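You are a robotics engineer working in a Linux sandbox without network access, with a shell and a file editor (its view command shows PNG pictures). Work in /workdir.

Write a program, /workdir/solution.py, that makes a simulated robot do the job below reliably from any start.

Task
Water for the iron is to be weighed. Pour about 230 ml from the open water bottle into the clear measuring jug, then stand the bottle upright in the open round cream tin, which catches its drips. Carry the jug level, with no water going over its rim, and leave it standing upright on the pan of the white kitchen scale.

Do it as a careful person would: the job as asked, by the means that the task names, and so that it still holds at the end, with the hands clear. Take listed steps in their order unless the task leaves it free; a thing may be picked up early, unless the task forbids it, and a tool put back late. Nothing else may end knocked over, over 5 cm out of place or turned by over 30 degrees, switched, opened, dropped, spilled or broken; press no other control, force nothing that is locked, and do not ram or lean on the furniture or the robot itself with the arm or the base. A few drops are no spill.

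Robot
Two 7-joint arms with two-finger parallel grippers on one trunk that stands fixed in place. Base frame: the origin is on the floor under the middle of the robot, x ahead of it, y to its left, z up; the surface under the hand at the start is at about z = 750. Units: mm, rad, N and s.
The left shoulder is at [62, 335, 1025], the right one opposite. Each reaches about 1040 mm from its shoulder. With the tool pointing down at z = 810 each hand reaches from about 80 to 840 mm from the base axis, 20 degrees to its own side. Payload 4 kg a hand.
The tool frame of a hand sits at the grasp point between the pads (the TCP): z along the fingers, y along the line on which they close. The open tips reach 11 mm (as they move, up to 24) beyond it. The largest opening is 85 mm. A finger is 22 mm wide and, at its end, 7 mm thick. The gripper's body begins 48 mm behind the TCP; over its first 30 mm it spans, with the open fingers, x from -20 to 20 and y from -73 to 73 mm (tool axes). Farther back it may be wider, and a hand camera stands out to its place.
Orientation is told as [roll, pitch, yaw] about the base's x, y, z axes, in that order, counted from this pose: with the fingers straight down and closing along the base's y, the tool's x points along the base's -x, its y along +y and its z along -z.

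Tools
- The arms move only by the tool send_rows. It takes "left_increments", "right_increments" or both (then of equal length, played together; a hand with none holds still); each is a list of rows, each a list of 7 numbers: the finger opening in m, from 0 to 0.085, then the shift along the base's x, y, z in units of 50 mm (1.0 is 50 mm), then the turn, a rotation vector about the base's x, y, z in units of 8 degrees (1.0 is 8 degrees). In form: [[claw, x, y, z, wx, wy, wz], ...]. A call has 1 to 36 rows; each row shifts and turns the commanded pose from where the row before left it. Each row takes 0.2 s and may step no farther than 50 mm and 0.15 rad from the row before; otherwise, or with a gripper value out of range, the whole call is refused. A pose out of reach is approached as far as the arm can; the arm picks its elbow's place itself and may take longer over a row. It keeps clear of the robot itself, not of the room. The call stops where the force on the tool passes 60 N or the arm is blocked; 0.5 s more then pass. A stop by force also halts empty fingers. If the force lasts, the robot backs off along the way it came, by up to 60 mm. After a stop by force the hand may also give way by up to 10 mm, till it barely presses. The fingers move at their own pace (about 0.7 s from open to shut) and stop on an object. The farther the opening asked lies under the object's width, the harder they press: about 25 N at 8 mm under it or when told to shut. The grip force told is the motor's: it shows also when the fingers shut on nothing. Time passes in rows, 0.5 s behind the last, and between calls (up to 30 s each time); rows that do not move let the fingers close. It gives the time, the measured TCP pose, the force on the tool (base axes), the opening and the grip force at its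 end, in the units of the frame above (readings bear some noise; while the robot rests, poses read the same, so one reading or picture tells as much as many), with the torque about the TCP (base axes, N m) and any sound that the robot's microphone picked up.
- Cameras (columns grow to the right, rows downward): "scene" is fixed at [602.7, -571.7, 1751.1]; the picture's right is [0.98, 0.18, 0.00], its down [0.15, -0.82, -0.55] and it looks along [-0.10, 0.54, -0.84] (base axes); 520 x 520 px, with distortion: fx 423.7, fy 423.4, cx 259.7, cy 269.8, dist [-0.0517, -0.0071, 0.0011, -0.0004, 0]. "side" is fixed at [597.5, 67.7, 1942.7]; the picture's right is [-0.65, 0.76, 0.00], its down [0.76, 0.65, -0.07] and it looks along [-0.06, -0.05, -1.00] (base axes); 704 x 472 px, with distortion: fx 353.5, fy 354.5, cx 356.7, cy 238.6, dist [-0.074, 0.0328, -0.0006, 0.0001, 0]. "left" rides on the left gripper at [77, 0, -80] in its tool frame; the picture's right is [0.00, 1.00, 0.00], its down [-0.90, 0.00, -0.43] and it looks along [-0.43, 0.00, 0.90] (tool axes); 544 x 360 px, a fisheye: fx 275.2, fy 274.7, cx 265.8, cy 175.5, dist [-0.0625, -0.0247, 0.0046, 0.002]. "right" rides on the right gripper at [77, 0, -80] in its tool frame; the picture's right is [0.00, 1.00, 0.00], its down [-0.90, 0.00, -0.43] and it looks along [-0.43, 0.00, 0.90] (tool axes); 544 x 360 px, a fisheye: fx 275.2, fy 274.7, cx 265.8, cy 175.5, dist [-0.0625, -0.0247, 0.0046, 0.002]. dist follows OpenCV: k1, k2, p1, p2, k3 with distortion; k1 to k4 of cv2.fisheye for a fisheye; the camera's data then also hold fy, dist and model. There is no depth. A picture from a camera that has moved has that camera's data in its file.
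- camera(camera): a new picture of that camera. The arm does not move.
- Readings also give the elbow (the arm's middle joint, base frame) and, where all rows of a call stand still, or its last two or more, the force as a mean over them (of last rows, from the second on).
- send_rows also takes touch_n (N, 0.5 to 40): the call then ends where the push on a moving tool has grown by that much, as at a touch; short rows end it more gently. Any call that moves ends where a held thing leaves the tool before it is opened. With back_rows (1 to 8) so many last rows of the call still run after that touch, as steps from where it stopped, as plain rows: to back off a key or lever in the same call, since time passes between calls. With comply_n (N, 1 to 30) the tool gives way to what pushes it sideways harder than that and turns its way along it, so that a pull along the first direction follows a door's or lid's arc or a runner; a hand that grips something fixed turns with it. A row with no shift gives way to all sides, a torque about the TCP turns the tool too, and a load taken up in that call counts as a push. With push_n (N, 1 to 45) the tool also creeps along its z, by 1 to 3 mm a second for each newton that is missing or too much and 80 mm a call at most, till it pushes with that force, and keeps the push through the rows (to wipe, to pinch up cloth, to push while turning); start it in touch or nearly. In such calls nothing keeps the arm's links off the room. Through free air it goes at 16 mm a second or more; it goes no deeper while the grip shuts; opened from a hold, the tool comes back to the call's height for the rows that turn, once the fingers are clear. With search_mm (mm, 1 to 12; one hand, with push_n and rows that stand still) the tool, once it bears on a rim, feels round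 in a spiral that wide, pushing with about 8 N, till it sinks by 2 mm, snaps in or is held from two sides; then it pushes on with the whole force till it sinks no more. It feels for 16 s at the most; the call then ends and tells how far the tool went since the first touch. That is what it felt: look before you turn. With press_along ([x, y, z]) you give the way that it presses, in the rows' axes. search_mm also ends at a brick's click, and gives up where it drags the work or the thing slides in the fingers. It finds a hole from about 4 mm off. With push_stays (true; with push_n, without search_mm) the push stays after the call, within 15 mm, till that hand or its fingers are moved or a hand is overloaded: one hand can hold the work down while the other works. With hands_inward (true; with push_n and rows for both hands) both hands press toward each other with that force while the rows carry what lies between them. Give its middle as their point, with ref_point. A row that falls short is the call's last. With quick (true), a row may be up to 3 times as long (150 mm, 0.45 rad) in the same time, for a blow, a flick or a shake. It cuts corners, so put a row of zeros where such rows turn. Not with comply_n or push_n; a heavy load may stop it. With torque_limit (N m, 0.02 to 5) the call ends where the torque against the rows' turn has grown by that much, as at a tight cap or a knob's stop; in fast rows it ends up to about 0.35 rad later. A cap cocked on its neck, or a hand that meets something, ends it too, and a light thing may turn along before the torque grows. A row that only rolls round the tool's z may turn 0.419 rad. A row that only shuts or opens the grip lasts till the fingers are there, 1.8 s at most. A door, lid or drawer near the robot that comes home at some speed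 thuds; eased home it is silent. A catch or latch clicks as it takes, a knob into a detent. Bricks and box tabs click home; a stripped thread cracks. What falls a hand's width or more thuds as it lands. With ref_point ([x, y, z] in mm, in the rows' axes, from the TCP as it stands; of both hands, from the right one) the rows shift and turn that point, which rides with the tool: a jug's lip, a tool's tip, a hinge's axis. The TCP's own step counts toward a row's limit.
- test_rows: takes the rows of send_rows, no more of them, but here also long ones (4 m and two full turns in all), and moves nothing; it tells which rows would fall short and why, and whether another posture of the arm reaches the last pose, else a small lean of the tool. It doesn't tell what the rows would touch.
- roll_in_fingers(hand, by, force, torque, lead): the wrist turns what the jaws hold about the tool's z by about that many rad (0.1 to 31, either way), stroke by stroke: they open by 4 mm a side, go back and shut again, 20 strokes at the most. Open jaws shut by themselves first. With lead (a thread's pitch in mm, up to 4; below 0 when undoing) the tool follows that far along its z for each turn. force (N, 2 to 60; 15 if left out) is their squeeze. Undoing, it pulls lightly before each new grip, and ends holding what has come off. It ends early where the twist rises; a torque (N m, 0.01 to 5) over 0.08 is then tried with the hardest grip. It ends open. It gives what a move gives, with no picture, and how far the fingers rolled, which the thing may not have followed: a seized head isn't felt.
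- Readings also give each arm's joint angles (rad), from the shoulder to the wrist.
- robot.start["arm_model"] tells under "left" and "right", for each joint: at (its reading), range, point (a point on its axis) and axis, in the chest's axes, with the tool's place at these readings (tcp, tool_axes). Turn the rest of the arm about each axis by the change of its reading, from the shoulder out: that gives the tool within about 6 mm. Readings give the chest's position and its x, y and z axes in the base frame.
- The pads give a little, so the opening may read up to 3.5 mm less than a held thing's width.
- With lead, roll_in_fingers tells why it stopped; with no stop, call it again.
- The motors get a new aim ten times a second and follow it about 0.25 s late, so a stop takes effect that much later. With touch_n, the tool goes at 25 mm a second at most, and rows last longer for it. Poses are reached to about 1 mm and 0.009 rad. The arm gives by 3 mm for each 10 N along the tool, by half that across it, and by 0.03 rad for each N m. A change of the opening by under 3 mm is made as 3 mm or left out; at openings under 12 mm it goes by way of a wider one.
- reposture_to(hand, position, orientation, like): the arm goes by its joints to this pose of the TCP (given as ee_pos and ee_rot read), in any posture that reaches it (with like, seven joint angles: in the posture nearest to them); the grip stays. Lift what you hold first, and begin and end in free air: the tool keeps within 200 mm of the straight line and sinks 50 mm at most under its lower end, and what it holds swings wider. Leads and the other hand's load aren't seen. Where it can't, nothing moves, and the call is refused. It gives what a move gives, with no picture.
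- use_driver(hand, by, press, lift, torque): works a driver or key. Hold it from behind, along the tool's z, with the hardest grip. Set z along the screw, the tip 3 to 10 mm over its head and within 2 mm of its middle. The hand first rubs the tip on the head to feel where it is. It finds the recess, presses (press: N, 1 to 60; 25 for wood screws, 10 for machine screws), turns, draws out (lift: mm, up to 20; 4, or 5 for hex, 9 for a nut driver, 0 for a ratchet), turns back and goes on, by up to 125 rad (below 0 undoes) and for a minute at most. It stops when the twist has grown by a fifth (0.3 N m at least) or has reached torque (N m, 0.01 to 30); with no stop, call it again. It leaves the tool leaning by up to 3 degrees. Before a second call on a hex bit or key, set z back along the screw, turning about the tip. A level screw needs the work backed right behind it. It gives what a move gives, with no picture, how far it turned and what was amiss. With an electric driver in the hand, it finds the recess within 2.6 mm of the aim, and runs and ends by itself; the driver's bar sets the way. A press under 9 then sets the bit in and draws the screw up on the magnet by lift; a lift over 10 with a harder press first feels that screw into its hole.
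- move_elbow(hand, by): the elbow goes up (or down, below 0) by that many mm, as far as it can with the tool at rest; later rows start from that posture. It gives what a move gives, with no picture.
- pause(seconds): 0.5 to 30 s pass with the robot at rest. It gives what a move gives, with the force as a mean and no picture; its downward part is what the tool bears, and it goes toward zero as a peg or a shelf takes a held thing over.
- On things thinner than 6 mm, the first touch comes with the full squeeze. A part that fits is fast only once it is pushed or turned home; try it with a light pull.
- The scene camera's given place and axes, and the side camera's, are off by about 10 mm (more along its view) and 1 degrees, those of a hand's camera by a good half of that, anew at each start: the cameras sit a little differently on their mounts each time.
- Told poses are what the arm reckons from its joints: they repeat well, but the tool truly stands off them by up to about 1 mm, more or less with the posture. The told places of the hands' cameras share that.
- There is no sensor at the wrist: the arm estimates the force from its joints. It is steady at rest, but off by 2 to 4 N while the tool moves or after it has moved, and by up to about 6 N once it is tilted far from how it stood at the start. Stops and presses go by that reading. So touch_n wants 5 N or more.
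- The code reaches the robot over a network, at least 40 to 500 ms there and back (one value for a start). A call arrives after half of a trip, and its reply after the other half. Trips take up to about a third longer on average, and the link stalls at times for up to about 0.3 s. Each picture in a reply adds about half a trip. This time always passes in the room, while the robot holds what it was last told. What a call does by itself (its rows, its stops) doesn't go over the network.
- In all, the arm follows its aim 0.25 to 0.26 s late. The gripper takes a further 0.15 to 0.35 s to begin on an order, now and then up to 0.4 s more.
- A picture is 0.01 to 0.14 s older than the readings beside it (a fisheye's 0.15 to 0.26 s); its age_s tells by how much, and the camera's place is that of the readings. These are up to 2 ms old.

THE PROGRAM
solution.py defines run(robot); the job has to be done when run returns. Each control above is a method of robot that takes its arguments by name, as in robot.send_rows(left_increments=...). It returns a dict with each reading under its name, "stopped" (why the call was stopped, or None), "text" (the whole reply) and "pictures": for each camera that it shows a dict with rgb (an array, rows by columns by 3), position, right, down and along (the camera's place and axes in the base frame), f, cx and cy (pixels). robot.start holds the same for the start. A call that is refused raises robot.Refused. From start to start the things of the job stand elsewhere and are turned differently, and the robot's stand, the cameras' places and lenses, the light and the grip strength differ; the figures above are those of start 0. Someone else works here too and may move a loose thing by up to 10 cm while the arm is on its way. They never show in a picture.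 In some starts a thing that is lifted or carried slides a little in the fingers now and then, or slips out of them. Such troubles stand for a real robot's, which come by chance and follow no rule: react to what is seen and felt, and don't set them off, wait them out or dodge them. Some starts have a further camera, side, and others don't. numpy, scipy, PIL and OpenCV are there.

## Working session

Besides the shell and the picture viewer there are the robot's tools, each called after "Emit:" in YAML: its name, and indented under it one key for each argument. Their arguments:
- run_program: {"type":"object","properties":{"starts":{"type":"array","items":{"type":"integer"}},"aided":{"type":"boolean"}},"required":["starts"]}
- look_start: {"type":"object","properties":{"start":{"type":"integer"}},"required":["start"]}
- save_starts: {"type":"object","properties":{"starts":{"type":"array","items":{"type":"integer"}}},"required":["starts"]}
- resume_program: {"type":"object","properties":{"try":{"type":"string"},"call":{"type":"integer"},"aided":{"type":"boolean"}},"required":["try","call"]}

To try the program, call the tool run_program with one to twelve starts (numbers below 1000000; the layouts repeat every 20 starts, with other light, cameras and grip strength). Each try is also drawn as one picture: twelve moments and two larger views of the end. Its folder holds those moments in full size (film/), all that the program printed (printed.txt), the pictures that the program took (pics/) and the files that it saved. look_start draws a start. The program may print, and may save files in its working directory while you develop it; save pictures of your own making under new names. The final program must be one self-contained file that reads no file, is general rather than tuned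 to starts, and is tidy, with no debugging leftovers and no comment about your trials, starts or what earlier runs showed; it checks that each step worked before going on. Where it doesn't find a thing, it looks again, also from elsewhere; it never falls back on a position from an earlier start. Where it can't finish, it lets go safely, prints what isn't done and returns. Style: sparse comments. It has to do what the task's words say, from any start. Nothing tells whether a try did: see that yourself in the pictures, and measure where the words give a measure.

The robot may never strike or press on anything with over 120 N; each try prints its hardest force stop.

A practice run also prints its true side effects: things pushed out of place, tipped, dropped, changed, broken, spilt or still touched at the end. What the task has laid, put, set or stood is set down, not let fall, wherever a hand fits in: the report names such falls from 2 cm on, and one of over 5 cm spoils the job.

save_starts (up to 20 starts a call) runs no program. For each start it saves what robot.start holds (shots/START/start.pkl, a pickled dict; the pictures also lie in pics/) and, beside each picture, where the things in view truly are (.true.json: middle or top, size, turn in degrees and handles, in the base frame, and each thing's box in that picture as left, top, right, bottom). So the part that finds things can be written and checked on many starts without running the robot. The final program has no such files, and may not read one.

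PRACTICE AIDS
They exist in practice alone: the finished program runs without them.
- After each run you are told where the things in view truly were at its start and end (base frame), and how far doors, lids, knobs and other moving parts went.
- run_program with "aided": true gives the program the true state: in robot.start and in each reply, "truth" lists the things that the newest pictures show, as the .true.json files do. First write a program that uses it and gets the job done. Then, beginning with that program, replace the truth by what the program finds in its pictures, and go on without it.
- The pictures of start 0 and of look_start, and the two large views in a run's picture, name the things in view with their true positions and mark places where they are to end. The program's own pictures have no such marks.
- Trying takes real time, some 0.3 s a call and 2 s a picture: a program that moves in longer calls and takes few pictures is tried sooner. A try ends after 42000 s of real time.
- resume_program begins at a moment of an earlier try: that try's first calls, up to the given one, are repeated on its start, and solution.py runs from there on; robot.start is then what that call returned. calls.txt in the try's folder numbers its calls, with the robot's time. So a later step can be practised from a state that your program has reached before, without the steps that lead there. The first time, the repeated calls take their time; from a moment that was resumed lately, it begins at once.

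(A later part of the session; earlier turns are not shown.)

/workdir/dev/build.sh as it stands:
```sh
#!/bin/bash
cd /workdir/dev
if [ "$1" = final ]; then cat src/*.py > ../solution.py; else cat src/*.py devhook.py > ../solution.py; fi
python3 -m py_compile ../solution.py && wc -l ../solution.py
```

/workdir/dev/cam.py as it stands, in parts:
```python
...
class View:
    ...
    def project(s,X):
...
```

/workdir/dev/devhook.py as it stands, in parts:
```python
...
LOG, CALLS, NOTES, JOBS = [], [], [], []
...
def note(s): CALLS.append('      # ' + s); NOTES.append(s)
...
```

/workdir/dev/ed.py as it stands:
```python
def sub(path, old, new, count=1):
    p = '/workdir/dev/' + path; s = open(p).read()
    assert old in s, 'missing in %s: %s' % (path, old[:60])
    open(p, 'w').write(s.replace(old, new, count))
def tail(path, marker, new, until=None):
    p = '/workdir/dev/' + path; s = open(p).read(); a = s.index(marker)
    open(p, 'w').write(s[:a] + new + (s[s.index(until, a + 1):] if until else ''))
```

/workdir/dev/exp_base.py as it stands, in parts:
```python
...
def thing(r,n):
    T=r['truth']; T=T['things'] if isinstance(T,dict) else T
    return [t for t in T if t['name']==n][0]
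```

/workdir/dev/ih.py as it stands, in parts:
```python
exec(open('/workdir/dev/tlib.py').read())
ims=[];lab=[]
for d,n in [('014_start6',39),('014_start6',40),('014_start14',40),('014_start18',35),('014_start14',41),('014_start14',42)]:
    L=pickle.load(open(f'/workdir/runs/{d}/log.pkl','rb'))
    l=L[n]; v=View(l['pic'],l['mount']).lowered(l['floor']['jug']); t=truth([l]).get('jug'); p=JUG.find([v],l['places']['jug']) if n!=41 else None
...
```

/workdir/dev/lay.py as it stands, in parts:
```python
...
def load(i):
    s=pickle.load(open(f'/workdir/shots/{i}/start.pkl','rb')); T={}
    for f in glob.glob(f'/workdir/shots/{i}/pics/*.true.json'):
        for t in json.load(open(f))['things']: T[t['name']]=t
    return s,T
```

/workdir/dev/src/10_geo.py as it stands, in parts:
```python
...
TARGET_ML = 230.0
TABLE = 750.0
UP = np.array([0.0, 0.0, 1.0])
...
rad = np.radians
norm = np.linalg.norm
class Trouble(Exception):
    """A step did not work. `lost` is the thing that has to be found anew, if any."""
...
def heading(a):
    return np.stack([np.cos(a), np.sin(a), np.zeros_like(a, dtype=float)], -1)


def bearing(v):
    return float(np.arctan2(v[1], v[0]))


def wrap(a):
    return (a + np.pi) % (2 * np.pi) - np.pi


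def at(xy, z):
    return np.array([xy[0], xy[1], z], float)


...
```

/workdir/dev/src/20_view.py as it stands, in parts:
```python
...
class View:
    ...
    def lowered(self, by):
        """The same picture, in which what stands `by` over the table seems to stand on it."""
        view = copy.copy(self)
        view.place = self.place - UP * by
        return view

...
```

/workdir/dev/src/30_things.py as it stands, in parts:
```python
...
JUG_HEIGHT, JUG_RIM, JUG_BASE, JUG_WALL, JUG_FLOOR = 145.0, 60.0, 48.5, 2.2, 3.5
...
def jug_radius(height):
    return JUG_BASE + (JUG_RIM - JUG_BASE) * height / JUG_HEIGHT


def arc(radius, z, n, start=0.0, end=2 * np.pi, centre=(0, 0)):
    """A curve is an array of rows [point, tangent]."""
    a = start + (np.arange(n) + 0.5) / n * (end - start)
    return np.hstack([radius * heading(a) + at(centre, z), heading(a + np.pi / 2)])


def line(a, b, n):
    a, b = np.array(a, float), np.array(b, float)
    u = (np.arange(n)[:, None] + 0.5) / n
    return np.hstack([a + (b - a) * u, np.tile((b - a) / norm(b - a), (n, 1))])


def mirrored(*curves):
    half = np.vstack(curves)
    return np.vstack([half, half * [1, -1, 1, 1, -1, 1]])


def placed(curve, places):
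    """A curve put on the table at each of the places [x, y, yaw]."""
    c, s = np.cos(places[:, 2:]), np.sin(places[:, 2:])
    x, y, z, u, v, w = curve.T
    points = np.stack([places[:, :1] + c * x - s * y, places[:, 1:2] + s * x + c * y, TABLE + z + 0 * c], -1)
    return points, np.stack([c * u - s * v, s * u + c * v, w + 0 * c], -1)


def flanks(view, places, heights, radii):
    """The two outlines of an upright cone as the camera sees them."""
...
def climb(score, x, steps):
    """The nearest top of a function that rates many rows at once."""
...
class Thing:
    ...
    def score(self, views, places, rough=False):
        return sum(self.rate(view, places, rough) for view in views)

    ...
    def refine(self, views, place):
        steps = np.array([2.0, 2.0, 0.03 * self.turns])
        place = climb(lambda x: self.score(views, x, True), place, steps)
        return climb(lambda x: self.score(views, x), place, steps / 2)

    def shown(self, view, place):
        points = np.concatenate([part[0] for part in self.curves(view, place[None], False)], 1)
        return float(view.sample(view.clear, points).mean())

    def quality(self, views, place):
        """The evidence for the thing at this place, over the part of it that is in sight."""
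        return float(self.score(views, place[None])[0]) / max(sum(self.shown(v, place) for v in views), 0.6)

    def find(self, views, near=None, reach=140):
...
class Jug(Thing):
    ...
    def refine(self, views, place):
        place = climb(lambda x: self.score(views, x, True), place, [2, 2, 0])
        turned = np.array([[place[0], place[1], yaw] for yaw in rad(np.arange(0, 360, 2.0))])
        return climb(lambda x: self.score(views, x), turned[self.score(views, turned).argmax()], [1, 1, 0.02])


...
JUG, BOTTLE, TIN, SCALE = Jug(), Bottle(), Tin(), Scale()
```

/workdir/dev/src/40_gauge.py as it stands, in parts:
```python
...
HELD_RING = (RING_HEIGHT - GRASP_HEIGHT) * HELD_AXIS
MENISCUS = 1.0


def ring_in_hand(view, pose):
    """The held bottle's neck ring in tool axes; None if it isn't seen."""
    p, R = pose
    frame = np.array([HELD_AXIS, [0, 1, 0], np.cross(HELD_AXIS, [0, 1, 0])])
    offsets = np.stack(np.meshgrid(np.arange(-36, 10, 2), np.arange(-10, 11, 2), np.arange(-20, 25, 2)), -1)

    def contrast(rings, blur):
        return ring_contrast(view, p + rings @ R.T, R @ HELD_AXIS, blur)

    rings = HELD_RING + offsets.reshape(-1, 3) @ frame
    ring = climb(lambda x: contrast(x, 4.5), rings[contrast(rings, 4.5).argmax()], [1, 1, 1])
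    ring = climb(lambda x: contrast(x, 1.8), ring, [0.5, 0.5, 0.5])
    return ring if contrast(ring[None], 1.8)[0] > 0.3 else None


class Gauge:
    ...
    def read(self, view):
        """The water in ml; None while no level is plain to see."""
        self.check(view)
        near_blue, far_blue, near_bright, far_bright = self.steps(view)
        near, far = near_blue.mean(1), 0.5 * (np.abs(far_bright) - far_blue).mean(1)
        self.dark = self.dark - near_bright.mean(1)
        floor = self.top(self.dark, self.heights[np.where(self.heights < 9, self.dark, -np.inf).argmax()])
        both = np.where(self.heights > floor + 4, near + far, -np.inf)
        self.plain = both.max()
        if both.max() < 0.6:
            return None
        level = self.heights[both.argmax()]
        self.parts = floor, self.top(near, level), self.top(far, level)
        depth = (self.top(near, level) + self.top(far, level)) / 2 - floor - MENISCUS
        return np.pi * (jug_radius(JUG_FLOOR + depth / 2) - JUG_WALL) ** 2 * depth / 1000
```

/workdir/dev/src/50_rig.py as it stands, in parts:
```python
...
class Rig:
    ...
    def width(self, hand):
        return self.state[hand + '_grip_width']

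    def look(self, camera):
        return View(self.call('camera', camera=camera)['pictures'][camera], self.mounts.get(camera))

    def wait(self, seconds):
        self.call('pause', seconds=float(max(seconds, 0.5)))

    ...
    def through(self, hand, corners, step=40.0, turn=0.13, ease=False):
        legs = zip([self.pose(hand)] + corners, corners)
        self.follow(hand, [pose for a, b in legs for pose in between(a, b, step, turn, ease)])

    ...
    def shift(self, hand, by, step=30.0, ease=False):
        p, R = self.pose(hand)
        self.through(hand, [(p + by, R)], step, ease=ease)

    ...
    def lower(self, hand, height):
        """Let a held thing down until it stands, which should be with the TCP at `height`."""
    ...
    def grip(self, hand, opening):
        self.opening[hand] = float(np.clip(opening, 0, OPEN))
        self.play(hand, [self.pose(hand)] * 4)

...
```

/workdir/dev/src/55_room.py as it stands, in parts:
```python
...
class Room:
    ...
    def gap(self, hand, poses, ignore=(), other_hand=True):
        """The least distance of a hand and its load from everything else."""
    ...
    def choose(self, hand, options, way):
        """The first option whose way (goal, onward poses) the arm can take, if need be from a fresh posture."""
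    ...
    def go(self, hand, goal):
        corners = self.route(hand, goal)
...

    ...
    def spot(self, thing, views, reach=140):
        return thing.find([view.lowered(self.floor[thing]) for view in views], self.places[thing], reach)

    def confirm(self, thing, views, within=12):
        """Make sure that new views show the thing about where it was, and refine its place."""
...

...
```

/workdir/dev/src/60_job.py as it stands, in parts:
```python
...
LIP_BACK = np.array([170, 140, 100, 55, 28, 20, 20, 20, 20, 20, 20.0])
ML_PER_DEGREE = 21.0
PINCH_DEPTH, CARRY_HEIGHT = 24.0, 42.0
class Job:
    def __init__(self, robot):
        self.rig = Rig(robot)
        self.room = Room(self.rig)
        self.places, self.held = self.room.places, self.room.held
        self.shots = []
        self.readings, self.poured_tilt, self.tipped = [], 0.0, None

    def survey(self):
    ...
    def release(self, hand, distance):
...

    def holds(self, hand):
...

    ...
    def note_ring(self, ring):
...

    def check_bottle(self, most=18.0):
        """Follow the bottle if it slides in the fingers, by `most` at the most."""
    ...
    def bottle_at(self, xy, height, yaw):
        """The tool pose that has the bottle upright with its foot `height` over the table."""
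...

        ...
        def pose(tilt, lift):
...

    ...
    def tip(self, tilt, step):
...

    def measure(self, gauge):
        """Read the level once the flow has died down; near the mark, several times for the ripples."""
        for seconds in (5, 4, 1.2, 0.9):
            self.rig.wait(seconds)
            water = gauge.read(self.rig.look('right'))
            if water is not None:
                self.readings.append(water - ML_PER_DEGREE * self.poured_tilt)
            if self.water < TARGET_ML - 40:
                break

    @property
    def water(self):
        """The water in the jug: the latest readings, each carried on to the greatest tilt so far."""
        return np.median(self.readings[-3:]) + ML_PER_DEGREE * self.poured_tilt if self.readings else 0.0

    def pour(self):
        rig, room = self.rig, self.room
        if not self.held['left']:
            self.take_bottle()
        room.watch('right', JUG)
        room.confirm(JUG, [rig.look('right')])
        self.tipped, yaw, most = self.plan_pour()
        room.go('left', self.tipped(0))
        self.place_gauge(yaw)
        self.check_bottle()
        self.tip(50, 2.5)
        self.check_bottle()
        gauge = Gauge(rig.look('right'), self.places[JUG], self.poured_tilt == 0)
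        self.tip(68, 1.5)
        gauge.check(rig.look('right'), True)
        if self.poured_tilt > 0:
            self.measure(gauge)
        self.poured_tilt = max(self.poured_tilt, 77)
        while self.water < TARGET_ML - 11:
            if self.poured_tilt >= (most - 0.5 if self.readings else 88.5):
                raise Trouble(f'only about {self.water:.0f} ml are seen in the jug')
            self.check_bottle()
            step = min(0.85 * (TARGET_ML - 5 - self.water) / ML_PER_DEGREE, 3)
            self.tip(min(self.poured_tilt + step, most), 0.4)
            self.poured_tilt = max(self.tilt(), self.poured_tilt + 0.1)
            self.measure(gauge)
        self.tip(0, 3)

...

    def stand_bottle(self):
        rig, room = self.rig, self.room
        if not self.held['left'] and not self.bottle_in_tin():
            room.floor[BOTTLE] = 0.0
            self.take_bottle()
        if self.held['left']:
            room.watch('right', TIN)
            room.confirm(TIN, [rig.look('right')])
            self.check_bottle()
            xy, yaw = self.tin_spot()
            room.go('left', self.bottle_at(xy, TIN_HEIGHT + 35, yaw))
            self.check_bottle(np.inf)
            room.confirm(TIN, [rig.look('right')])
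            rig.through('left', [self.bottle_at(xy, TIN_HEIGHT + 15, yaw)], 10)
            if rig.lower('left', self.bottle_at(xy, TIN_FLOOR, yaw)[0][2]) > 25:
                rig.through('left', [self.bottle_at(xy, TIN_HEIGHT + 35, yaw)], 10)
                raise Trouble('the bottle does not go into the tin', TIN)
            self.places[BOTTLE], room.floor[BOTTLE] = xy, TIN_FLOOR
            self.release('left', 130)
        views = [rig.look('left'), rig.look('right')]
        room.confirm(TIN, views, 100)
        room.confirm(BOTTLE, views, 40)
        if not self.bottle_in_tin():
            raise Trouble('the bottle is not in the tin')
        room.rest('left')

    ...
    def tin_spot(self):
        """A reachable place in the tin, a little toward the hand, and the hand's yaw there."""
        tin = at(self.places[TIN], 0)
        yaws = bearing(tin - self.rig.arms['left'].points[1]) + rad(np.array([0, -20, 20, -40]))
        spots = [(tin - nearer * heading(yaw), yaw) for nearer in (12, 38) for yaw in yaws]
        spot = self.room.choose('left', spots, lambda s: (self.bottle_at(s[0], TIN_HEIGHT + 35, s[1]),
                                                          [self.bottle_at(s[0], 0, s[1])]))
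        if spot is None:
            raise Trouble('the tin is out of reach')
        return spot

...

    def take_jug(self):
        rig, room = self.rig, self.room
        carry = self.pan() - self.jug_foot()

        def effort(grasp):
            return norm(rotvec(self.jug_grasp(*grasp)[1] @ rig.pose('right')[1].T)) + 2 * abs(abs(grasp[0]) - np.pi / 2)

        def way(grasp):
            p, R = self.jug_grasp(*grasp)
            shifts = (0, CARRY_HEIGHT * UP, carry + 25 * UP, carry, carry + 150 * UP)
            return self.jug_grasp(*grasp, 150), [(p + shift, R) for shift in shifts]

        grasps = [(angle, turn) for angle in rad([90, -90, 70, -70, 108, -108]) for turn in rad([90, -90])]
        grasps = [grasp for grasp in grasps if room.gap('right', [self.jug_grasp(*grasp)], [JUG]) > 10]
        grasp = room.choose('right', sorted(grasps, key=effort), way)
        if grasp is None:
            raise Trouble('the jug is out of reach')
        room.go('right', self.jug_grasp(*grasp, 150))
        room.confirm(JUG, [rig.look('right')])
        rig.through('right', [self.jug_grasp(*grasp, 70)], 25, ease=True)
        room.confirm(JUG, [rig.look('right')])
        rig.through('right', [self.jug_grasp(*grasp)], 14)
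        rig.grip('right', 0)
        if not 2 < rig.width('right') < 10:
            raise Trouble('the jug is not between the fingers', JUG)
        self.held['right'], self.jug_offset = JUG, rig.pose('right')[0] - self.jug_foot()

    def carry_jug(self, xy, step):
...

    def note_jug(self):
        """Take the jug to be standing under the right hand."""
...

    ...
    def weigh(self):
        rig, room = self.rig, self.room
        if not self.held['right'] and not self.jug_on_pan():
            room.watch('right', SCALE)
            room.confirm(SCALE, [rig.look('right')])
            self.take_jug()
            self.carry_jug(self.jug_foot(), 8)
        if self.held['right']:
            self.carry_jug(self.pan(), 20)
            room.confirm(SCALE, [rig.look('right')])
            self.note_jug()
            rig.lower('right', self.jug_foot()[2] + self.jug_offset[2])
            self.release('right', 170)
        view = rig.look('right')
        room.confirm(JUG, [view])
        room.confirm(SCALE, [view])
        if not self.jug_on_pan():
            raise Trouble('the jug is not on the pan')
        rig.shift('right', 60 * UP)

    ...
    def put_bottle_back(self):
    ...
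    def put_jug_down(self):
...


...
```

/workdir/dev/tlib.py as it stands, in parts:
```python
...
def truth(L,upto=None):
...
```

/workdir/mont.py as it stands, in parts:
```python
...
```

View /workdir/v/a.png

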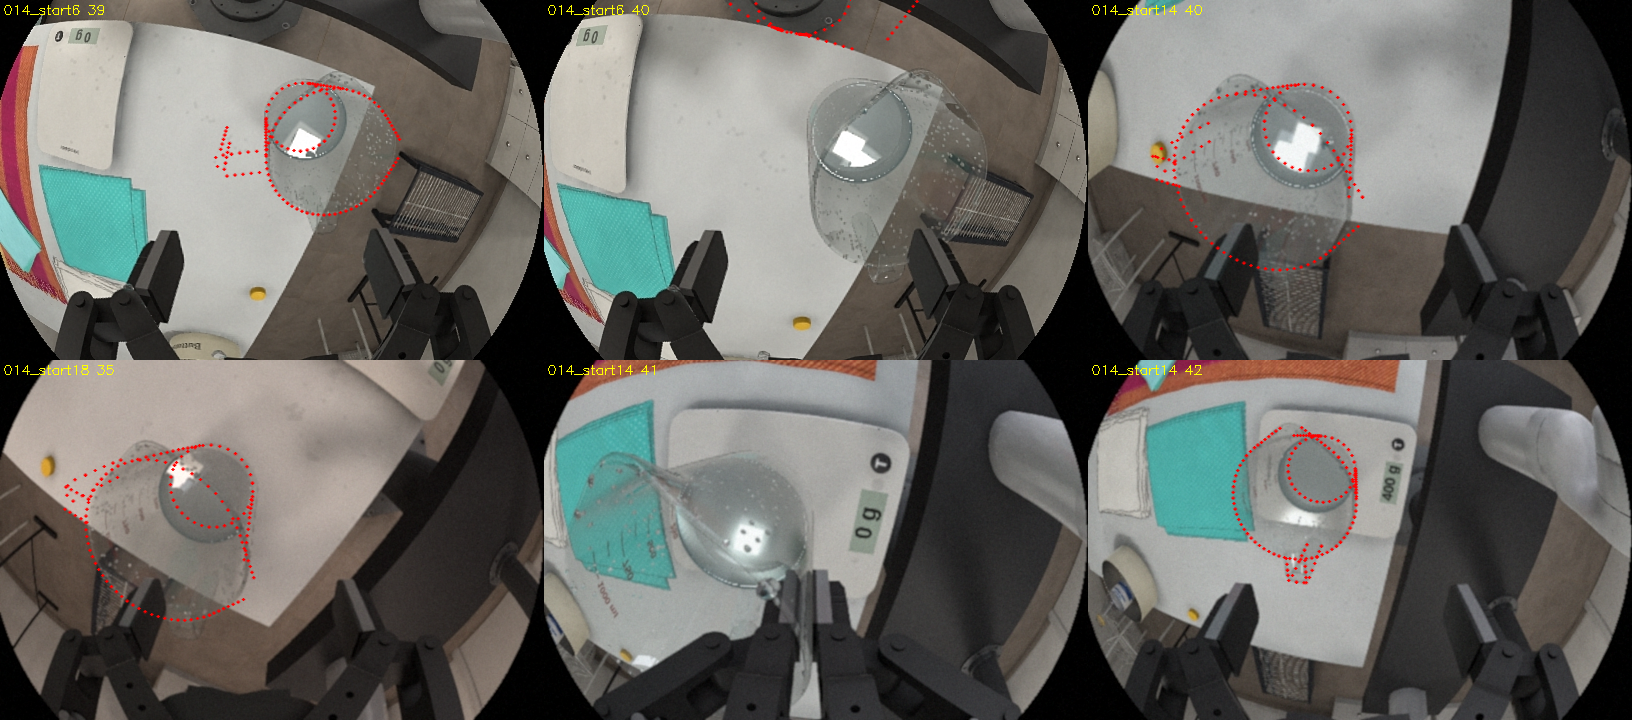

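```bash
cd /workdir/dev; python3 - <<'EOF'
from ed import *
tail('src/30_things.py',"    rim = arc(JUG_RIM - 1, JUG_HEIGHT, 36)",'''    rim = arc(JUG_RIM - 1, JUG_HEIGHT, 36)
    outline = mirrored(arc(JUG_RIM - 1, JUG_HEIGHT, 26, 0, rad(143)), line((-47.5, 35.5, 145), (-67, 8, 144), 8),
                       line((62, 10, 135), (98, 10, 133), 5), line((98, 10, 125), (96, 10, 35), 6),
                       line((103, -9, 122), (103, 0, 122), 1))
    water = 0.0

    def curves(self, view, places, rough):
        heights = np.linspace(12, 135, 5 if rough else 12)
        sides = flanks(view, places, heights, jug_radius(heights) - 0.8)
        level = JUG_FLOOR + self.water / 7.3 if self.water > 60 else 2.0
        bottom = arc(jug_radius(level) - (JUG_WALL if self.water > 60 else 1), level, 24 if rough else 32)
        return [placed(self.rim if rough else self.outline, places), placed(bottom, places), sides]

''',"    def refine(self, views, place):\n        place = climb(lambda x: self.score(views, x, True), place, [2, 2, 0])")
EOF
cat > t16.py <<'EOF'
"""jug fits after the pour"""
exec(open('/workdir/dev/tlib.py').read())
JUG.water=float(sys.argv[1]); E=[]
for d in sorted(glob.glob('/workdir/runs/01[0234]*')):
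    L=pickle.load(open(d+'/log.pkl','rb')); n=os.path.basename(d); o=''
    for i,l in enumerate(L):
        if l['cam']=='right' and l['r']['right_grip_width']>80 and ('take_jug' in l['tag'] or 'weigh' in l['tag'] or 'stand_bottle' in l['tag']and 0):
            t=truth([l]).get('jug')
            if t is None: continue
            v=View(l['pic'],l['mount']).lowered(l['floor']['jug'])
            if JUG.shown(v,t)<0.7: continue
            p=JUG.find([v],t+[4,-4,0])
            o+=' '+('None' if p is None else '%.0f/%.0f/%.2f'%(norm((p-t)[:2]),np.degrees(wrap(p[2]-t[2])),JUG.quality([v],p)))
            E.append((99,180,0) if p is None else (norm((p-t)[:2]),abs(np.degrees(wrap(p[2]-t[2]))),JUG.quality([v],p)))
    if len(sys.argv)>2: print(n,o)
E=np.array(E); print(sys.argv[1],len(E),'pos 50/90/max',np.percentile(E[:,0],[50,90,100]),'yaw bad',(E[:,1]>15).sum(),'q',np.percentile(E[:,2],[0,10,50])*100)
EOF
(python3 t16.py 0 > /tmp/a.txt &  python3 t16.py 230 v > /tmp/b.txt; wait); cat /tmp/a.txt /tmp/b.txt
```

```text
0 74 pos 50/90/max [  3.2   4.5 168.9] yaw bad 20 q [42.3 57.9 73.6]
010_start1  1/164/0.85 1/1/0.86 1/-1/0.85
010_start3  8/-171/0.72 1/-0/0.97 2/-28/0.93 1/-2/0.89
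012_start0  3/-1/0.78 1/2/0.84 4/153/0.76
012_start2  3/-5/0.81 3/-3/1.02 3/-2/0.89 3/-8/0.90
012_start4  3/-43/0.67 1/-1/0.94 1/-1/0.86 1/90/0.94
012_start5  3/-69/0.61 4/-1/0.78 4/3/0.65 4/1/0.73
012_start6 
012_start7  5/2/0.70 3/2/0.81 3/-1/0.68 2/3/0.78
013_start10  3/-2/0.74 3/1/0.92 3/-3/0.89 4/-2/0.87
013_start11  2/1/1.01 3/-1/0.77 3/1/0.91
013_start12  6/172/0.79 4/2/0.87 3/8/0.76 3/-88/0.88
013_start6 
013_start8  2/-10/0.95 4/-3/0.88 1/-1/0.71 3/50/0.77
013_start9  7/-137/0.61 5/150/0.65 3/-95/0.50 2/-88/0.63
014_start13  4/2/0.92 4/-1/0.74 3/3/0.85
014_start14  4/-170/0.68 1/-0/0.66 1/-94/0.54 1/-0/0.69
014_start15  3/-0/0.87 3/52/0.88 3/-2/0.77
014_start16  4/8/0.84 2/-1/0.88 1/-2/0.77 2/116/0.82
014_start17  5/-3/0.62 4/2/0.90 3/-2/0.78 3/2/0.97
014_start18  2/-1/0.75 3/-4/0.72 2/0/0.75
014_start19  1/1/1.01 2/1/1.06 1/1/1.07
014_start6  6/-91/0.67 4/0/0.70 3/-3/0.87 3/3/0.82 3/-3/0.87
230 74 pos 50/90/max [3.  4.3 8.2] yaw bad 19 q [50.3 65.4 81.6]
```

```bash
cd /workdir/dev; cat > t17.py <<'EOF'
exec(open('/workdir/dev/tlib.py').read())
for d in sorted(glob.glob('/workdir/runs/01[0234]*')):
    L=pickle.load(open(d+'/log.pkl','rb')); n=os.path.basename(d); o=''
    for i,l in enumerate(L):
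        r=l['r']
        if l['cam']=='right' and r['right_grip_width']<20:
            t=[t for t in r.get('truth',[]) if t['name']=='measuring jug']
            if t: o+=' tcp z %.0f jug foot %.0f tilt %s grip %.0f Fz %.1f'%(r['right_ee_pos'][2],t[0]['centre'][2]-822,t[0].get('tilt'),r['right_grip_force'],r['right_force'][2])
    lw=[x.split(' p[')[1].split(']')[0].split(',')[2] for x in open(d+'/moves.txt') if 'lower<weigh' in x]
    print(n,o,lw)
EOF
python3 t17.py
```

```text
010_start1  tcp z 912 jug foot 37 tilt 0 grip 27 Fz -4.6 [' 894', ' 894']
010_start3  tcp z 913 jug foot 42 tilt 0 grip 26 Fz -4.1 [' 889']
012_start0  tcp z 912 jug foot 42 tilt 0 grip 23 Fz -1.8 [' 889', ' 889']
012_start2  tcp z 913 jug foot 43 tilt 0 grip 34 Fz -3.3 [' 890', ' 890']
012_start4  tcp z 913 jug foot 43 tilt 0 grip 25 Fz -4.2 [' 889', ' 889']
012_start5  tcp z 913 jug foot 42 tilt 0 grip 25 Fz -4.7 [' 890', ' 890']
012_start6  []
012_start7  tcp z 914 jug foot 43 tilt 0 grip 25 Fz -4.4 [' 889', ' 889']
013_start10  tcp z 913 jug foot 42 tilt 0 grip 30 Fz -4.0 [' 889', ' 889']
013_start11  tcp z 913 jug foot 38 tilt 0 grip 19 Fz -5.3 [' 894', ' 894', ' 894']
013_start12  tcp z 913 jug foot 43 tilt 0 grip 30 Fz -3.8 [' 889', ' 889']
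013_start6  []
013_start8  tcp z 913 jug foot 43 tilt 0 grip 41 Fz -4.3 [' 889', ' 889']
013_start9  tcp z 913 jug foot 38 tilt 1 grip 22 Fz -4.6 [' 894', ' 894', ' 894']
014_start13  tcp z 913 jug foot 39 tilt 0 grip 39 Fz -5.7 [' 892', ' 892', ' 892']
014_start14  tcp z 913 jug foot 42 tilt 0 grip 25 Fz -4.9 [' 889', ' 889']
014_start15  tcp z 914 jug foot 37 tilt 1 grip 25 Fz -3.6 [' 895', ' 895', ' 895']
014_start16  tcp z 913 jug foot 42 tilt 0 grip 30 Fz -3.2 [' 889', ' 889']
014_start17  tcp z 913 jug foot 42 tilt 0 grip 18 Fz -3.3 [' 889', ' 890']
014_start18  tcp z 913 jug foot 36 tilt 0 grip 33 Fz -3.8 [' 895', ' 895', ' 895']
014_start19  tcp z 913 jug foot 42 tilt 0 grip 30 Fz -1.2 [' 890', ' 889']
014_start6  tcp z 914 jug foot 39 tilt 0 grip 39 Fz -6.1 [' 894', ' 894', ' 894']
```

```bash
cd /workdir/dev; grep -n "water" src/30_things.py; sed -n '/def release/,/def bottle_at/p;/# When something goes wrong/,$p' src/60_job.py
```

```text
136:    water = 0.0
141:        level = JUG_FLOOR + self.water / 7.3 if self.water > 60 else 2.0
142:        bottom = arc(jug_radius(level) - (JUG_WALL if self.water > 60 else 1), level, 24 if rough else 32)
    def release(self, hand, distance):
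        self.rig.grip(hand, OPEN)
        self.held[hand], self.room.load[hand] = None, np.empty((0, 4))
        self.rig.back_off(hand, distance)

    def holds(self, hand):
        return self.rig.width(hand) > self.rig.opening[hand] + 1.5

    # The bottle in the left hand

    def bottle_grasp(self, yaw, back=0.0):
        R = sideways(yaw, DIP)
        return at(self.places[BOTTLE], TABLE + GRASP_HEIGHT + max(back - 70, 0) / 2) - back * R[:, 2], R

    def take_bottle(self):
        rig, room = self.rig, self.room
        gaps = {yaw: room.gap('left', [self.bottle_grasp(yaw, back) for back in range(0, 151, 15)], [BOTTLE])
                for yaw in rad(np.arange(-130, 1, 7))}
        yaws = sorted((yaw for yaw in gaps if gaps[yaw] > 6), key=lambda yaw: 20 * abs(yaw - rad(-88)) - min(gaps[yaw], 35))
        yaw = room.choose('left', yaws, lambda yaw: (self.bottle_grasp(yaw, 150), [self.bottle_grasp(yaw)]))
        if yaw is None:
            raise Trouble('there is no room to take the bottle')
        room.go('left', self.bottle_grasp(yaw, 150))
        room.confirm(BOTTLE, [rig.look('left')])
        rig.through('left', [self.bottle_grasp(yaw, 70)], 25, ease=True)
        room.confirm(BOTTLE, [rig.look('left')])
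        rig.through('left', [self.bottle_grasp(yaw, 55), self.bottle_grasp(yaw)], 14)
        rig.grip('left', BOTTLE_GRIP)
        ring = ring_in_hand(rig.look('left'), rig.pose('left'))
        if ring is None or norm(ring - HELD_RING - [0, 0, 8]) > 15 or not self.holds('left'):
            raise Trouble('the bottle is not between the fingers', BOTTLE)
        self.held['left'], self.ring_bias = BOTTLE, HELD_RING - ring
        self.note_ring(HELD_RING)
        rig.shift('left', 30 * UP, 8, True)
        self.check_bottle()

    def note_ring(self, ring):
        self.ring = ring
        self.dip = np.clip(np.arctan2(-ring[2], ring[0]), DIP - rad(2), DIP + rad(12))
        self.axis = sideways(0, self.dip).T @ UP
        self.foot = (ring @ self.axis - RING_HEIGHT) * self.axis
        self.room.load['left'] = np.array([[*(self.foot + h * self.axis), r] for h, r in
                                           ((20, 32), (55, 32), (90, 32), (125, 32), (155, 26), (180, 18), (200, 16))])

    def check_bottle(self, most=18.0):
        """Follow the bottle if it slides in the fingers, by `most` at the most."""
        ring = ring_in_hand(self.rig.look('left'), self.rig.pose('left'))
        if not self.holds('left'):
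            raise Trouble('the bottle has slipped out of the hand')
        if ring is not None and norm(ring + self.ring_bias - self.ring) > 3.5:
            self.note_ring(ring + self.ring_bias)
        if norm(self.foot) > GRASP_HEIGHT + most:
            raise Trouble('the bottle is sliding out of the hand', BOTTLE)

    def bottle_at(self, xy, height, yaw):
    # When something goes wrong

    def persist(self, step):
        trouble = None
        for _ in range(7):
            try:
                if trouble is not None:
                    self.recover(getattr(trouble, 'lost', None))
                return step()
            except (Trouble, self.rig.robot.Refused) as new:
                trouble = new
        raise trouble

    def recover(self, lost):
        """Right the bottle, clear the empty hands, and find what is lost."""
        rig, room = self.rig, self.room
        if self.held['left'] and self.holds('left') and self.tipped and self.tilt() > 16:
            self.tip(0, 3)
        for hand, thing in self.held.items():
            if thing and not self.holds(hand):
                lost = thing
                p, R = rig.pose(hand)
                if thing is JUG:
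                    self.note_jug()
                else:
                    self.places[BOTTLE] = at(p + R @ self.foot, 0)
                self.release(hand, 120)
            elif not thing and rig.pose(hand)[0][2] < TABLE + 200:
                self.release(hand, 100)
            if not self.held[hand] and rig.pose(hand)[0][2] < TABLE + 200:
                rig.shift(hand, (TABLE + 210 - rig.pose(hand)[0][2]) * UP)
        if lost is BOTTLE:
            self.put_bottle_back()
        if lost:
            room.search(lost)

    def let_go(self):
        """Stand down whatever is still held, and take the hands away."""
        for action in (lambda: self.recover(None), self.put_bottle_back, self.put_jug_down,
                       lambda: self.room.rest('left'), lambda: self.room.rest('right')):
            try:
                action()
            except (Trouble, self.rig.robot.Refused) as trouble:
                print(f'While letting go: {trouble}.')

    def put_bottle_back(self):
        if not self.held['left']:
            return
        yaws = bearing(self.rig.pose('left')[1][:, 2]) + rad(np.array([0, -40, 40, -80]))
        spots = [(self.places[BOTTLE] + shift, yaw) for shift in ([0, 0, 0], [0, -90, 0], [90, -90, 0]) for yaw in yaws]
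        spots = [(xy, yaw) for xy, yaw in spots if self.room.gap('left', [self.bottle_at(xy, 40, yaw)]) > 8]
        spot = self.room.choose('left', spots, lambda s: (self.bottle_at(s[0], 40, s[1]), [self.bottle_at(s[0], 0, s[1])]))
        if spot is None:
            raise Trouble('there is no place for the bottle, so it stays in the hand')
        self.room.go('left', self.bottle_at(spot[0], 40, spot[1]))
        self.rig.lower('left', self.bottle_at(spot[0], 0, spot[1])[0][2])
        self.places[BOTTLE] = spot[0]
        self.release('left', 130)

    def put_jug_down(self):
        if self.held['right']:
            self.rig.lower('right', TABLE + self.jug_offset[2])
            self.note_jug()
            self.release('right', 170)


def run(robot):
    job = Job(robot)
    steps = [('finding the things', job.survey), ('pouring the water', job.pour),
             ('standing the bottle in the tin', job.stand_bottle), ('putting the jug on the scale', job.weigh)]
    for i, (_, step) in enumerate(steps):
        try:
            job.persist(step)
        except (Trouble, robot.Refused) as trouble:
            job.let_go()
            print(f'Stopped: {trouble}. Not done: ' + '; '.join(words for words, _ in steps[i:]) + '.')
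            return
    print(f'Done, with about {job.water:.0f} ml in the jug.')
```

```bash
cd /workdir/dev; python3 - <<'EOF'
from ed import *
sub('src/40_gauge.py',"MENISCUS = 1.0\n","RING_OFFSET = np.array([0.0, 0.0, 9.0])  # the pads' middle lies beyond the TCP\n")
sub('src/40_gauge.py'," - floor - MENISCUS"," - floor")
sub('src/40_gauge.py',"    return ring if contrast(ring[None], 1.8)[0] > 0.3 else None","    return ring if contrast(ring[None], 1.8)[0] > 0.3 and view.project(p + R @ ring)[1] > 5 else None")
sub('src/40_gauge.py',"None if it isn't seen.","None if it isn't wholly seen.")
sub('src/50_rig.py',"""    def look(self, camera):""","""    def holds(self, hand):
        return self.width(hand) > 1.5 and self.state[hand + '_grip_force'] > 4

    def look(self, camera):""")
sub('src/60_job.py',"""    def holds(self, hand):
        return self.rig.width(hand) > self.rig.opening[hand] + 1.5

""","")
tail('src/60_job.py',"        if ring is None or norm(ring - HELD_RING",'''        offset = RING_OFFSET if ring is None else ring - HELD_RING
        if norm(offset - RING_OFFSET) > 15 or not rig.holds('left') or rig.width('left') > 66:
            raise Trouble('the bottle is not between the fingers', BOTTLE)
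        self.held['left'], self.ring_offset = BOTTLE, offset
        self.note_ring(HELD_RING)
        rig.shift('left', 25 * UP, 8, True)
        self.check_bottle(10)

''',"    def note_ring(")
sub('src/60_job.py',"most=18.0","most=16.0")
sub('src/60_job.py',"""norm(ring + self.ring_bias - self.ring) > 3.5:
            self.note_ring(ring + self.ring_bias)""","""norm(ring - self.ring_offset - self.ring) > 3.5:
            self.note_ring(ring - self.ring_offset)""")
tail('src/60_job.py',"    def measure(self, gauge):",'''    def measure(self, gauge):
        """Read the level once the flow has died down; near the mark, several times for the ripples."""
        for seconds in (5, 4, 1.2, 0.9):
            self.rig.wait(seconds)
            water = gauge.read(self.rig.look('right'))
            if water is not None:
                self.onsets.append(self.poured_tilt - water / ML_PER_DEGREE)
            if self.onsets:
                JUG.water = ML_PER_DEGREE * (self.poured_tilt - np.median(self.onsets[-3:]))
            if JUG.water < TARGET_ML - 40:
                break

''','    def pour(self):')
tail('src/60_job.py',"        while self.water < TARGET_ML - 11:",'''        while JUG.water < TARGET_ML - 10:
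            if self.poured_tilt >= (most - 0.5 if self.onsets else 88.5):
                raise Trouble(f'only about {JUG.water:.0f} ml are seen in the jug')
            self.check_bottle()
            step = np.clip((TARGET_ML - TRICKLE - JUG.water) / ML_PER_DEGREE, 0.15, 3)
''',"            self.tip(min(self.poured_tilt + step")
sub('src/60_job.py',"ML_PER_DEGREE = 21.0","ML_PER_DEGREE, TRICKLE = 21.0, 12.0")
sub('src/60_job.py',"        self.readings, self.poured_tilt, self.tipped = [], 0.0, None\n","""        self.tipped, self.poured_tilt = None, 0.0
        self.onsets = []  # for each level reading, the tilt at which the flow would have begun
        JUG.water = 0.0
""")
sub('src/60_job.py',"job.water","JUG.water")
sub('src/60_job.py',"range(7)","range(10)")
tail('src/60_job.py',"    def put_bottle_back(self):",'''    def put_bottle_back(self):
        rig, room = self.rig, self.room
        if not self.held['left']:
            return
        p, R = rig.pose('left')
        foot, yaw = p + R @ self.foot, bearing(R[:, 2])
        if norm((foot - self.places[BOTTLE])[:2]) < 30:
            xy = at(foot, 0)
            rig.through('left', [self.bottle_at(xy, foot[2] - TABLE, yaw)], 10, 0.05)
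        else:
            spots = [(self.places[BOTTLE] + shift, yaw + turn) for shift in ([0, 0, 0], [0, -90, 0], [90, -90, 0])
                     for turn in rad([0, -40, 40, -80])]
            spots = [(xy, yaw) for xy, yaw in spots if room.gap('left', [self.bottle_at(xy, 40, yaw)]) > 8]
            spot = room.choose('left', spots, lambda s: (self.bottle_at(s[0], 40, s[1]), [self.bottle_at(s[0], 0, s[1])]))
            if spot is None:
                raise Trouble('there is no place for the bottle, so it stays in the hand')
            xy, yaw = spot
            room.go('left', self.bottle_at(xy, 40, yaw))
        rig.lower('left', self.bottle_at(xy, 0, yaw)[0][2])
        self.places[BOTTLE] = xy
        self.release('left', 130)

''',"    def put_jug_down(")
s=open('src/60_job.py').read().replace("self.holds(","self.rig.holds("); open('src/60_job.py','w').write(s)
sub('src/55_room.py',"""        return thing.find([view.lowered(self.floor[thing]) for view in views], self.places[thing], reach)
""","""        \"\"\"The thing's place in these views; its yaw is changed only where the views clearly ask for it.\"\"\"
        views = [view.lowered(self.floor[thing]) for view in views]
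        place = thing.find(views, self.places[thing], reach)
        if place is None:
            return None
        unturned = climb(lambda x: thing.score(views, x), at(place, self.places[thing][2]), [1, 1, 0])
        same, turned = thing.score(views, np.array([unturned, place]))
        return unturned if same > 0.8 * turned else place
""")
EOF
cat > t16.py <<'EOF'
"""jug fits after the pour: score of the true yaw relative to the best"""
exec(open('/workdir/dev/tlib.py').read())
JUG.water=230; E=[];W=[]
for d in sorted(glob.glob('/workdir/runs/01[0234]*')):
    L=pickle.load(open(d+'/log.pkl','rb'))
    for i,l in enumerate(L):
        if l['cam']=='right' and l['r']['right_grip_width']>80 and ('take_jug' in l['tag'] or 'weigh' in l['tag']):
            t=truth([l]).get('jug')
            if t is None: continue
            v=View(l['pic'],l['mount']).lowered(l['floor']['jug'])
            if JUG.shown(v,t)<0.7: continue
            p=JUG.refine([v],t+[4,-4,0]); u=climb(lambda x:JUG.score([v],x),at(p,t[2]+0.03),[1,1,0]); w=climb(lambda x:JUG.score([v],x),at(p,t[2]+0.8),[1,1,0])
            a,b,c=JUG.score([v],np.array([u,p,w])); E.append((a/b,norm((u-t)[:2]),c/b))
E=np.array(E); np.set_printoptions(precision=2); print('true/best',np.percentile(E[:,0],[0,5,25,50]),'pos',np.percentile(E[:,1],[50,90,100]),'wrong/best',np.percentile(E[:,2],[25,50,75,100]))
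EOF
python3 t16.py
```

```text
true/best [0.84 0.88 0.93 0.96] pos [2.99 4.5  8.64] wrong/best [0.78 0.84 0.87 0.96]
```

```bash
cd /workdir/dev; python3 - <<'EOF'
from ed import *
sub('src/60_job.py',"""            self.carry_jug(self.pan(), 20)
            room.confirm(SCALE, [rig.look('right')])
            self.note_jug()
""","""            for within in (120, 12):
                pan = self.pan()
                self.carry_jug(pan, 20)
                room.confirm(SCALE, [rig.look('right')], within)
                if norm(self.pan() - pan) < 7:
                    break
            self.note_jug()
""")
sub('src/60_job.py',"for nearer in (12, 38) for","for nearer in (12, 35, 50) for")
sub('build.sh','else cat src/*.py devhook.py','else cat src/*.py devhook.py $1')
EOF
cat > faults.py <<'EOF'


DONE = set()
def _once(k):
    if k in DONE: return False
    DONE.add(k); note('pic %d TROUBLE FAULT %s' % (len(LOG) - 1, k)); return True
_tb, _ts, _tj, _cj = Job.take_bottle, Job.tin_spot, Job.take_jug, Job.carry_jug
_rng = np.random.default_rng()
def _d(a): return a * heading(_rng.uniform(0, 6.28))
def _f_tb(self):
    if _once('bottle'): self.places[BOTTLE] = self.places[BOTTLE] + [45, 55, 0]
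    _tb(self)
def _f_ts(self):
    if _once('tin'): self.places[TIN] = self.places[TIN] + [-60, -60, 0]
    return _ts(self)
def _f_tj(self):
    if _once('jug'): self.places[JUG] = self.places[JUG] + _d(75)
    _tj(self)
    if 'drop' in DONE and _once('scale'): self.places[SCALE] = self.places[SCALE] + _d(90)
def _f_cj(self, xy, step):
    _cj(self, xy, step)
    if _once('drop'):
        self.rig.grip('right', 30); self.rig.grip('right', 30); self.rig.opening['right'] = 0.
        if not self.rig.holds('right'): raise Trouble('the jug has slipped out of the hand')
Job.take_bottle, Job.tin_spot, Job.take_jug, Job.carry_jug = _f_tb, _f_ts, _f_tj, _f_cj
EOF
./build.sh faults.py
```

```text
1385 ../solution.py
```

Emit:
run_program:
  starts: [13,19]
  aided: true

```text
start 13: the program ran to its end; ended at 277 s after 188 calls; force stops 0; side effects: none; picture: runs/015_start13/film.png
truly, at the start (base frame, mm): water bottle middle [586.0, 62.0, 856.0], turned -13.0 degrees; measuring jug middle [450.0, 98.0, 822.0], turned -75.0 degrees; button tin top [940.0, 118.0, 754.0], turned -85.0 degrees; kitchen scale pan top [378.0, -170.0, 768.0], turned -90.0 degrees; kitchen scale middle [360.0, -170.0, 759.0], turned -90.0 degrees; kitchen scale tare button middle [274.0, -225.0, 769.0], slid to -0.0 (shut 0.0, open 2.0)
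truly, at the end (base frame, mm): water bottle middle [929.0, 121.0, 860.0], turned 91.0 degrees; measuring jug middle [388.0, -188.0, 840.0], turned -34.0 degrees; button tin top [940.0, 118.0, 754.0], turned -85.0 degrees; kitchen scale pan top [377.0, -178.0, 768.0], turned -89.0 degrees; kitchen scale tare button middle [274.0, -235.0, 769.0], slid to -0.0 (shut 0.0, open 2.0); kitchen scale middle [359.0, -178.0, 759.0], turned -89.0 degrees
truly, parts that move: kitchen scale tare button slides from 0 (shut) to 2 (open) mm: -0 at the start, -0 to -0 on the way, -0 at the end; iron filler flap turns from 0 (shut) to 100 (open) degrees: -0 at the start, -0 to -0 on the way, -0 at the end; iron steam knob turns from 0 (shut) to 90 (open) degrees: 0 at the start, 0 to 0 on the way, 0 at the end; iron spray button slides from 0 (shut) to 5 (open) mm: -0 at the start, -0 to -0 on the way, -0 at the end; iron steam button slides from 0 (shut) to 5 (open) mm: -0 at the start, -0 to -0 on the way, -0 at the end
trouble: the bottle is not where it was
trouble: the tin is not where it was
trouble: the jug is not where it was
trouble: the jug has slipped out of the hand
trouble: the jug is not where it was
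Done, with about 229 ml in the jug.

start 19: the program ran to its end; ended at 262 s after 176 calls; force stops 0; side effects: none; picture: runs/015_start19/film.png
truly, at the start (base frame, mm): water bottle middle [752.0, 42.0, 856.0], turned 136.0 degrees; measuring jug middle [502.0, 111.0, 822.0], turned -136.0 degrees; button tin top [972.0, 149.0, 754.0], turned -127.0 degrees; kitchen scale pan top [428.0, -170.0, 768.0], turned -90.0 degrees; kitchen scale middle [410.0, -170.0, 759.0], turned -90.0 degrees; kitchen scale tare button middle [324.0, -225.0, 769.0], slid to -0.0 (shut 0.0, open 2.0)
truly, at the end (base frame, mm): water bottle middle [959.0, 153.0, 860.0], turned -146.0 degrees; measuring jug middle [418.0, -183.0, 840.0], turned -137.0 degrees; button tin top [972.0, 149.0, 754.0], turned -127.0 degrees; kitchen scale pan top [428.0, -170.0, 768.0], turned -90.0 degrees; kitchen scale tare button middle [324.0, -225.0, 769.0], slid to -0.0 (shut 0.0, open 2.0); kitchen scale middle [410.0, -170.0, 759.0], turned -90.0 degrees; top dotted square middle [666.0, -143.0, 755.0], its own corners [[528.0, -56.0, 754.0], [560.0, -257.0, 755.0], [800.0, -232.0, 755.0], [779.0, -25.0, 753.0]], 100% lying open; dotted square middle [665.0, -137.0, 753.0], its own corners [[544.0, -35.0, 752.0], [563.0, -263.0, 754.0], [800.0, -238.0, 753.0], [753.0, -14.0, 752.0]], 100% lying open; dotted square middle [667.0, -145.0, 754.0], its own corners [[530.0, -57.0, 753.0], [560.0, -261.0, 754.0], [801.0, -237.0, 754.0], [778.0, -26.0, 752.0]], 100% lying open; dotted square middle [665.0, -138.0, 752.0], its own corners [[544.0, -34.0, 751.0], [567.0, -269.0, 752.0], [803.0, -238.0, 752.0], [748.0, -11.0, 751.0]], 100% lying open; dotted square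 middle [665.0, -134.0, 751.0], its own corners [[543.0, -30.0, 750.0], [566.0, -265.0, 751.0], [802.0, -233.0, 751.0], [751.0, -8.0, 750.0]], 100% lying open; dotted square middle [667.0, -147.0, 753.0], its own corners [[529.0, -55.0, 751.0], [560.0, -267.0, 753.0], [802.0, -241.0, 753.0], [778.0, -25.0, 751.0]], 100% lying open; dotted square middle [666.0, -148.0, 752.0], its own corners [[529.0, -57.0, 751.0], [558.0, -271.0, 752.0], [798.0, -240.0, 751.0], [777.0, -26.0, 751.0]], 100% lying open; dotted square middle [666.0, -147.0, 750.0], its own corners [[531.0, -54.0, 750.0], [556.0, -269.0, 750.0], [801.0, -242.0, 750.0], [776.0, -24.0, 750.0]], 100% lying open
truly, parts that move: kitchen scale tare button slides from 0 (shut) to 2 (open) mm: -0 at the start, -0 to -0 on the way, -0 at the end; iron filler flap turns from 0 (shut) to 100 (open) degrees: -0 at the start, -0 to -0 on the way, -0 at the end; iron steam knob turns from 0 (shut) to 90 (open) degrees: 0 at the start, 0 to 0 on the way, 0 at the end; iron spray button slides from 0 (shut) to 5 (open) mm: -0 at the start, -0 to -0 on the way, -0 at the end; iron steam button slides from 0 (shut) to 5 (open) mm: -0 at the start, -0 to -0 on the way, -0 at the end
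trouble: the bottle is not where it was
trouble: the tin is not where it was
trouble: the jug is not where it was
trouble: the jug has slipped out of the hand
trouble: the scale is not where it was
Done, with about 227 ml in the jug.
```

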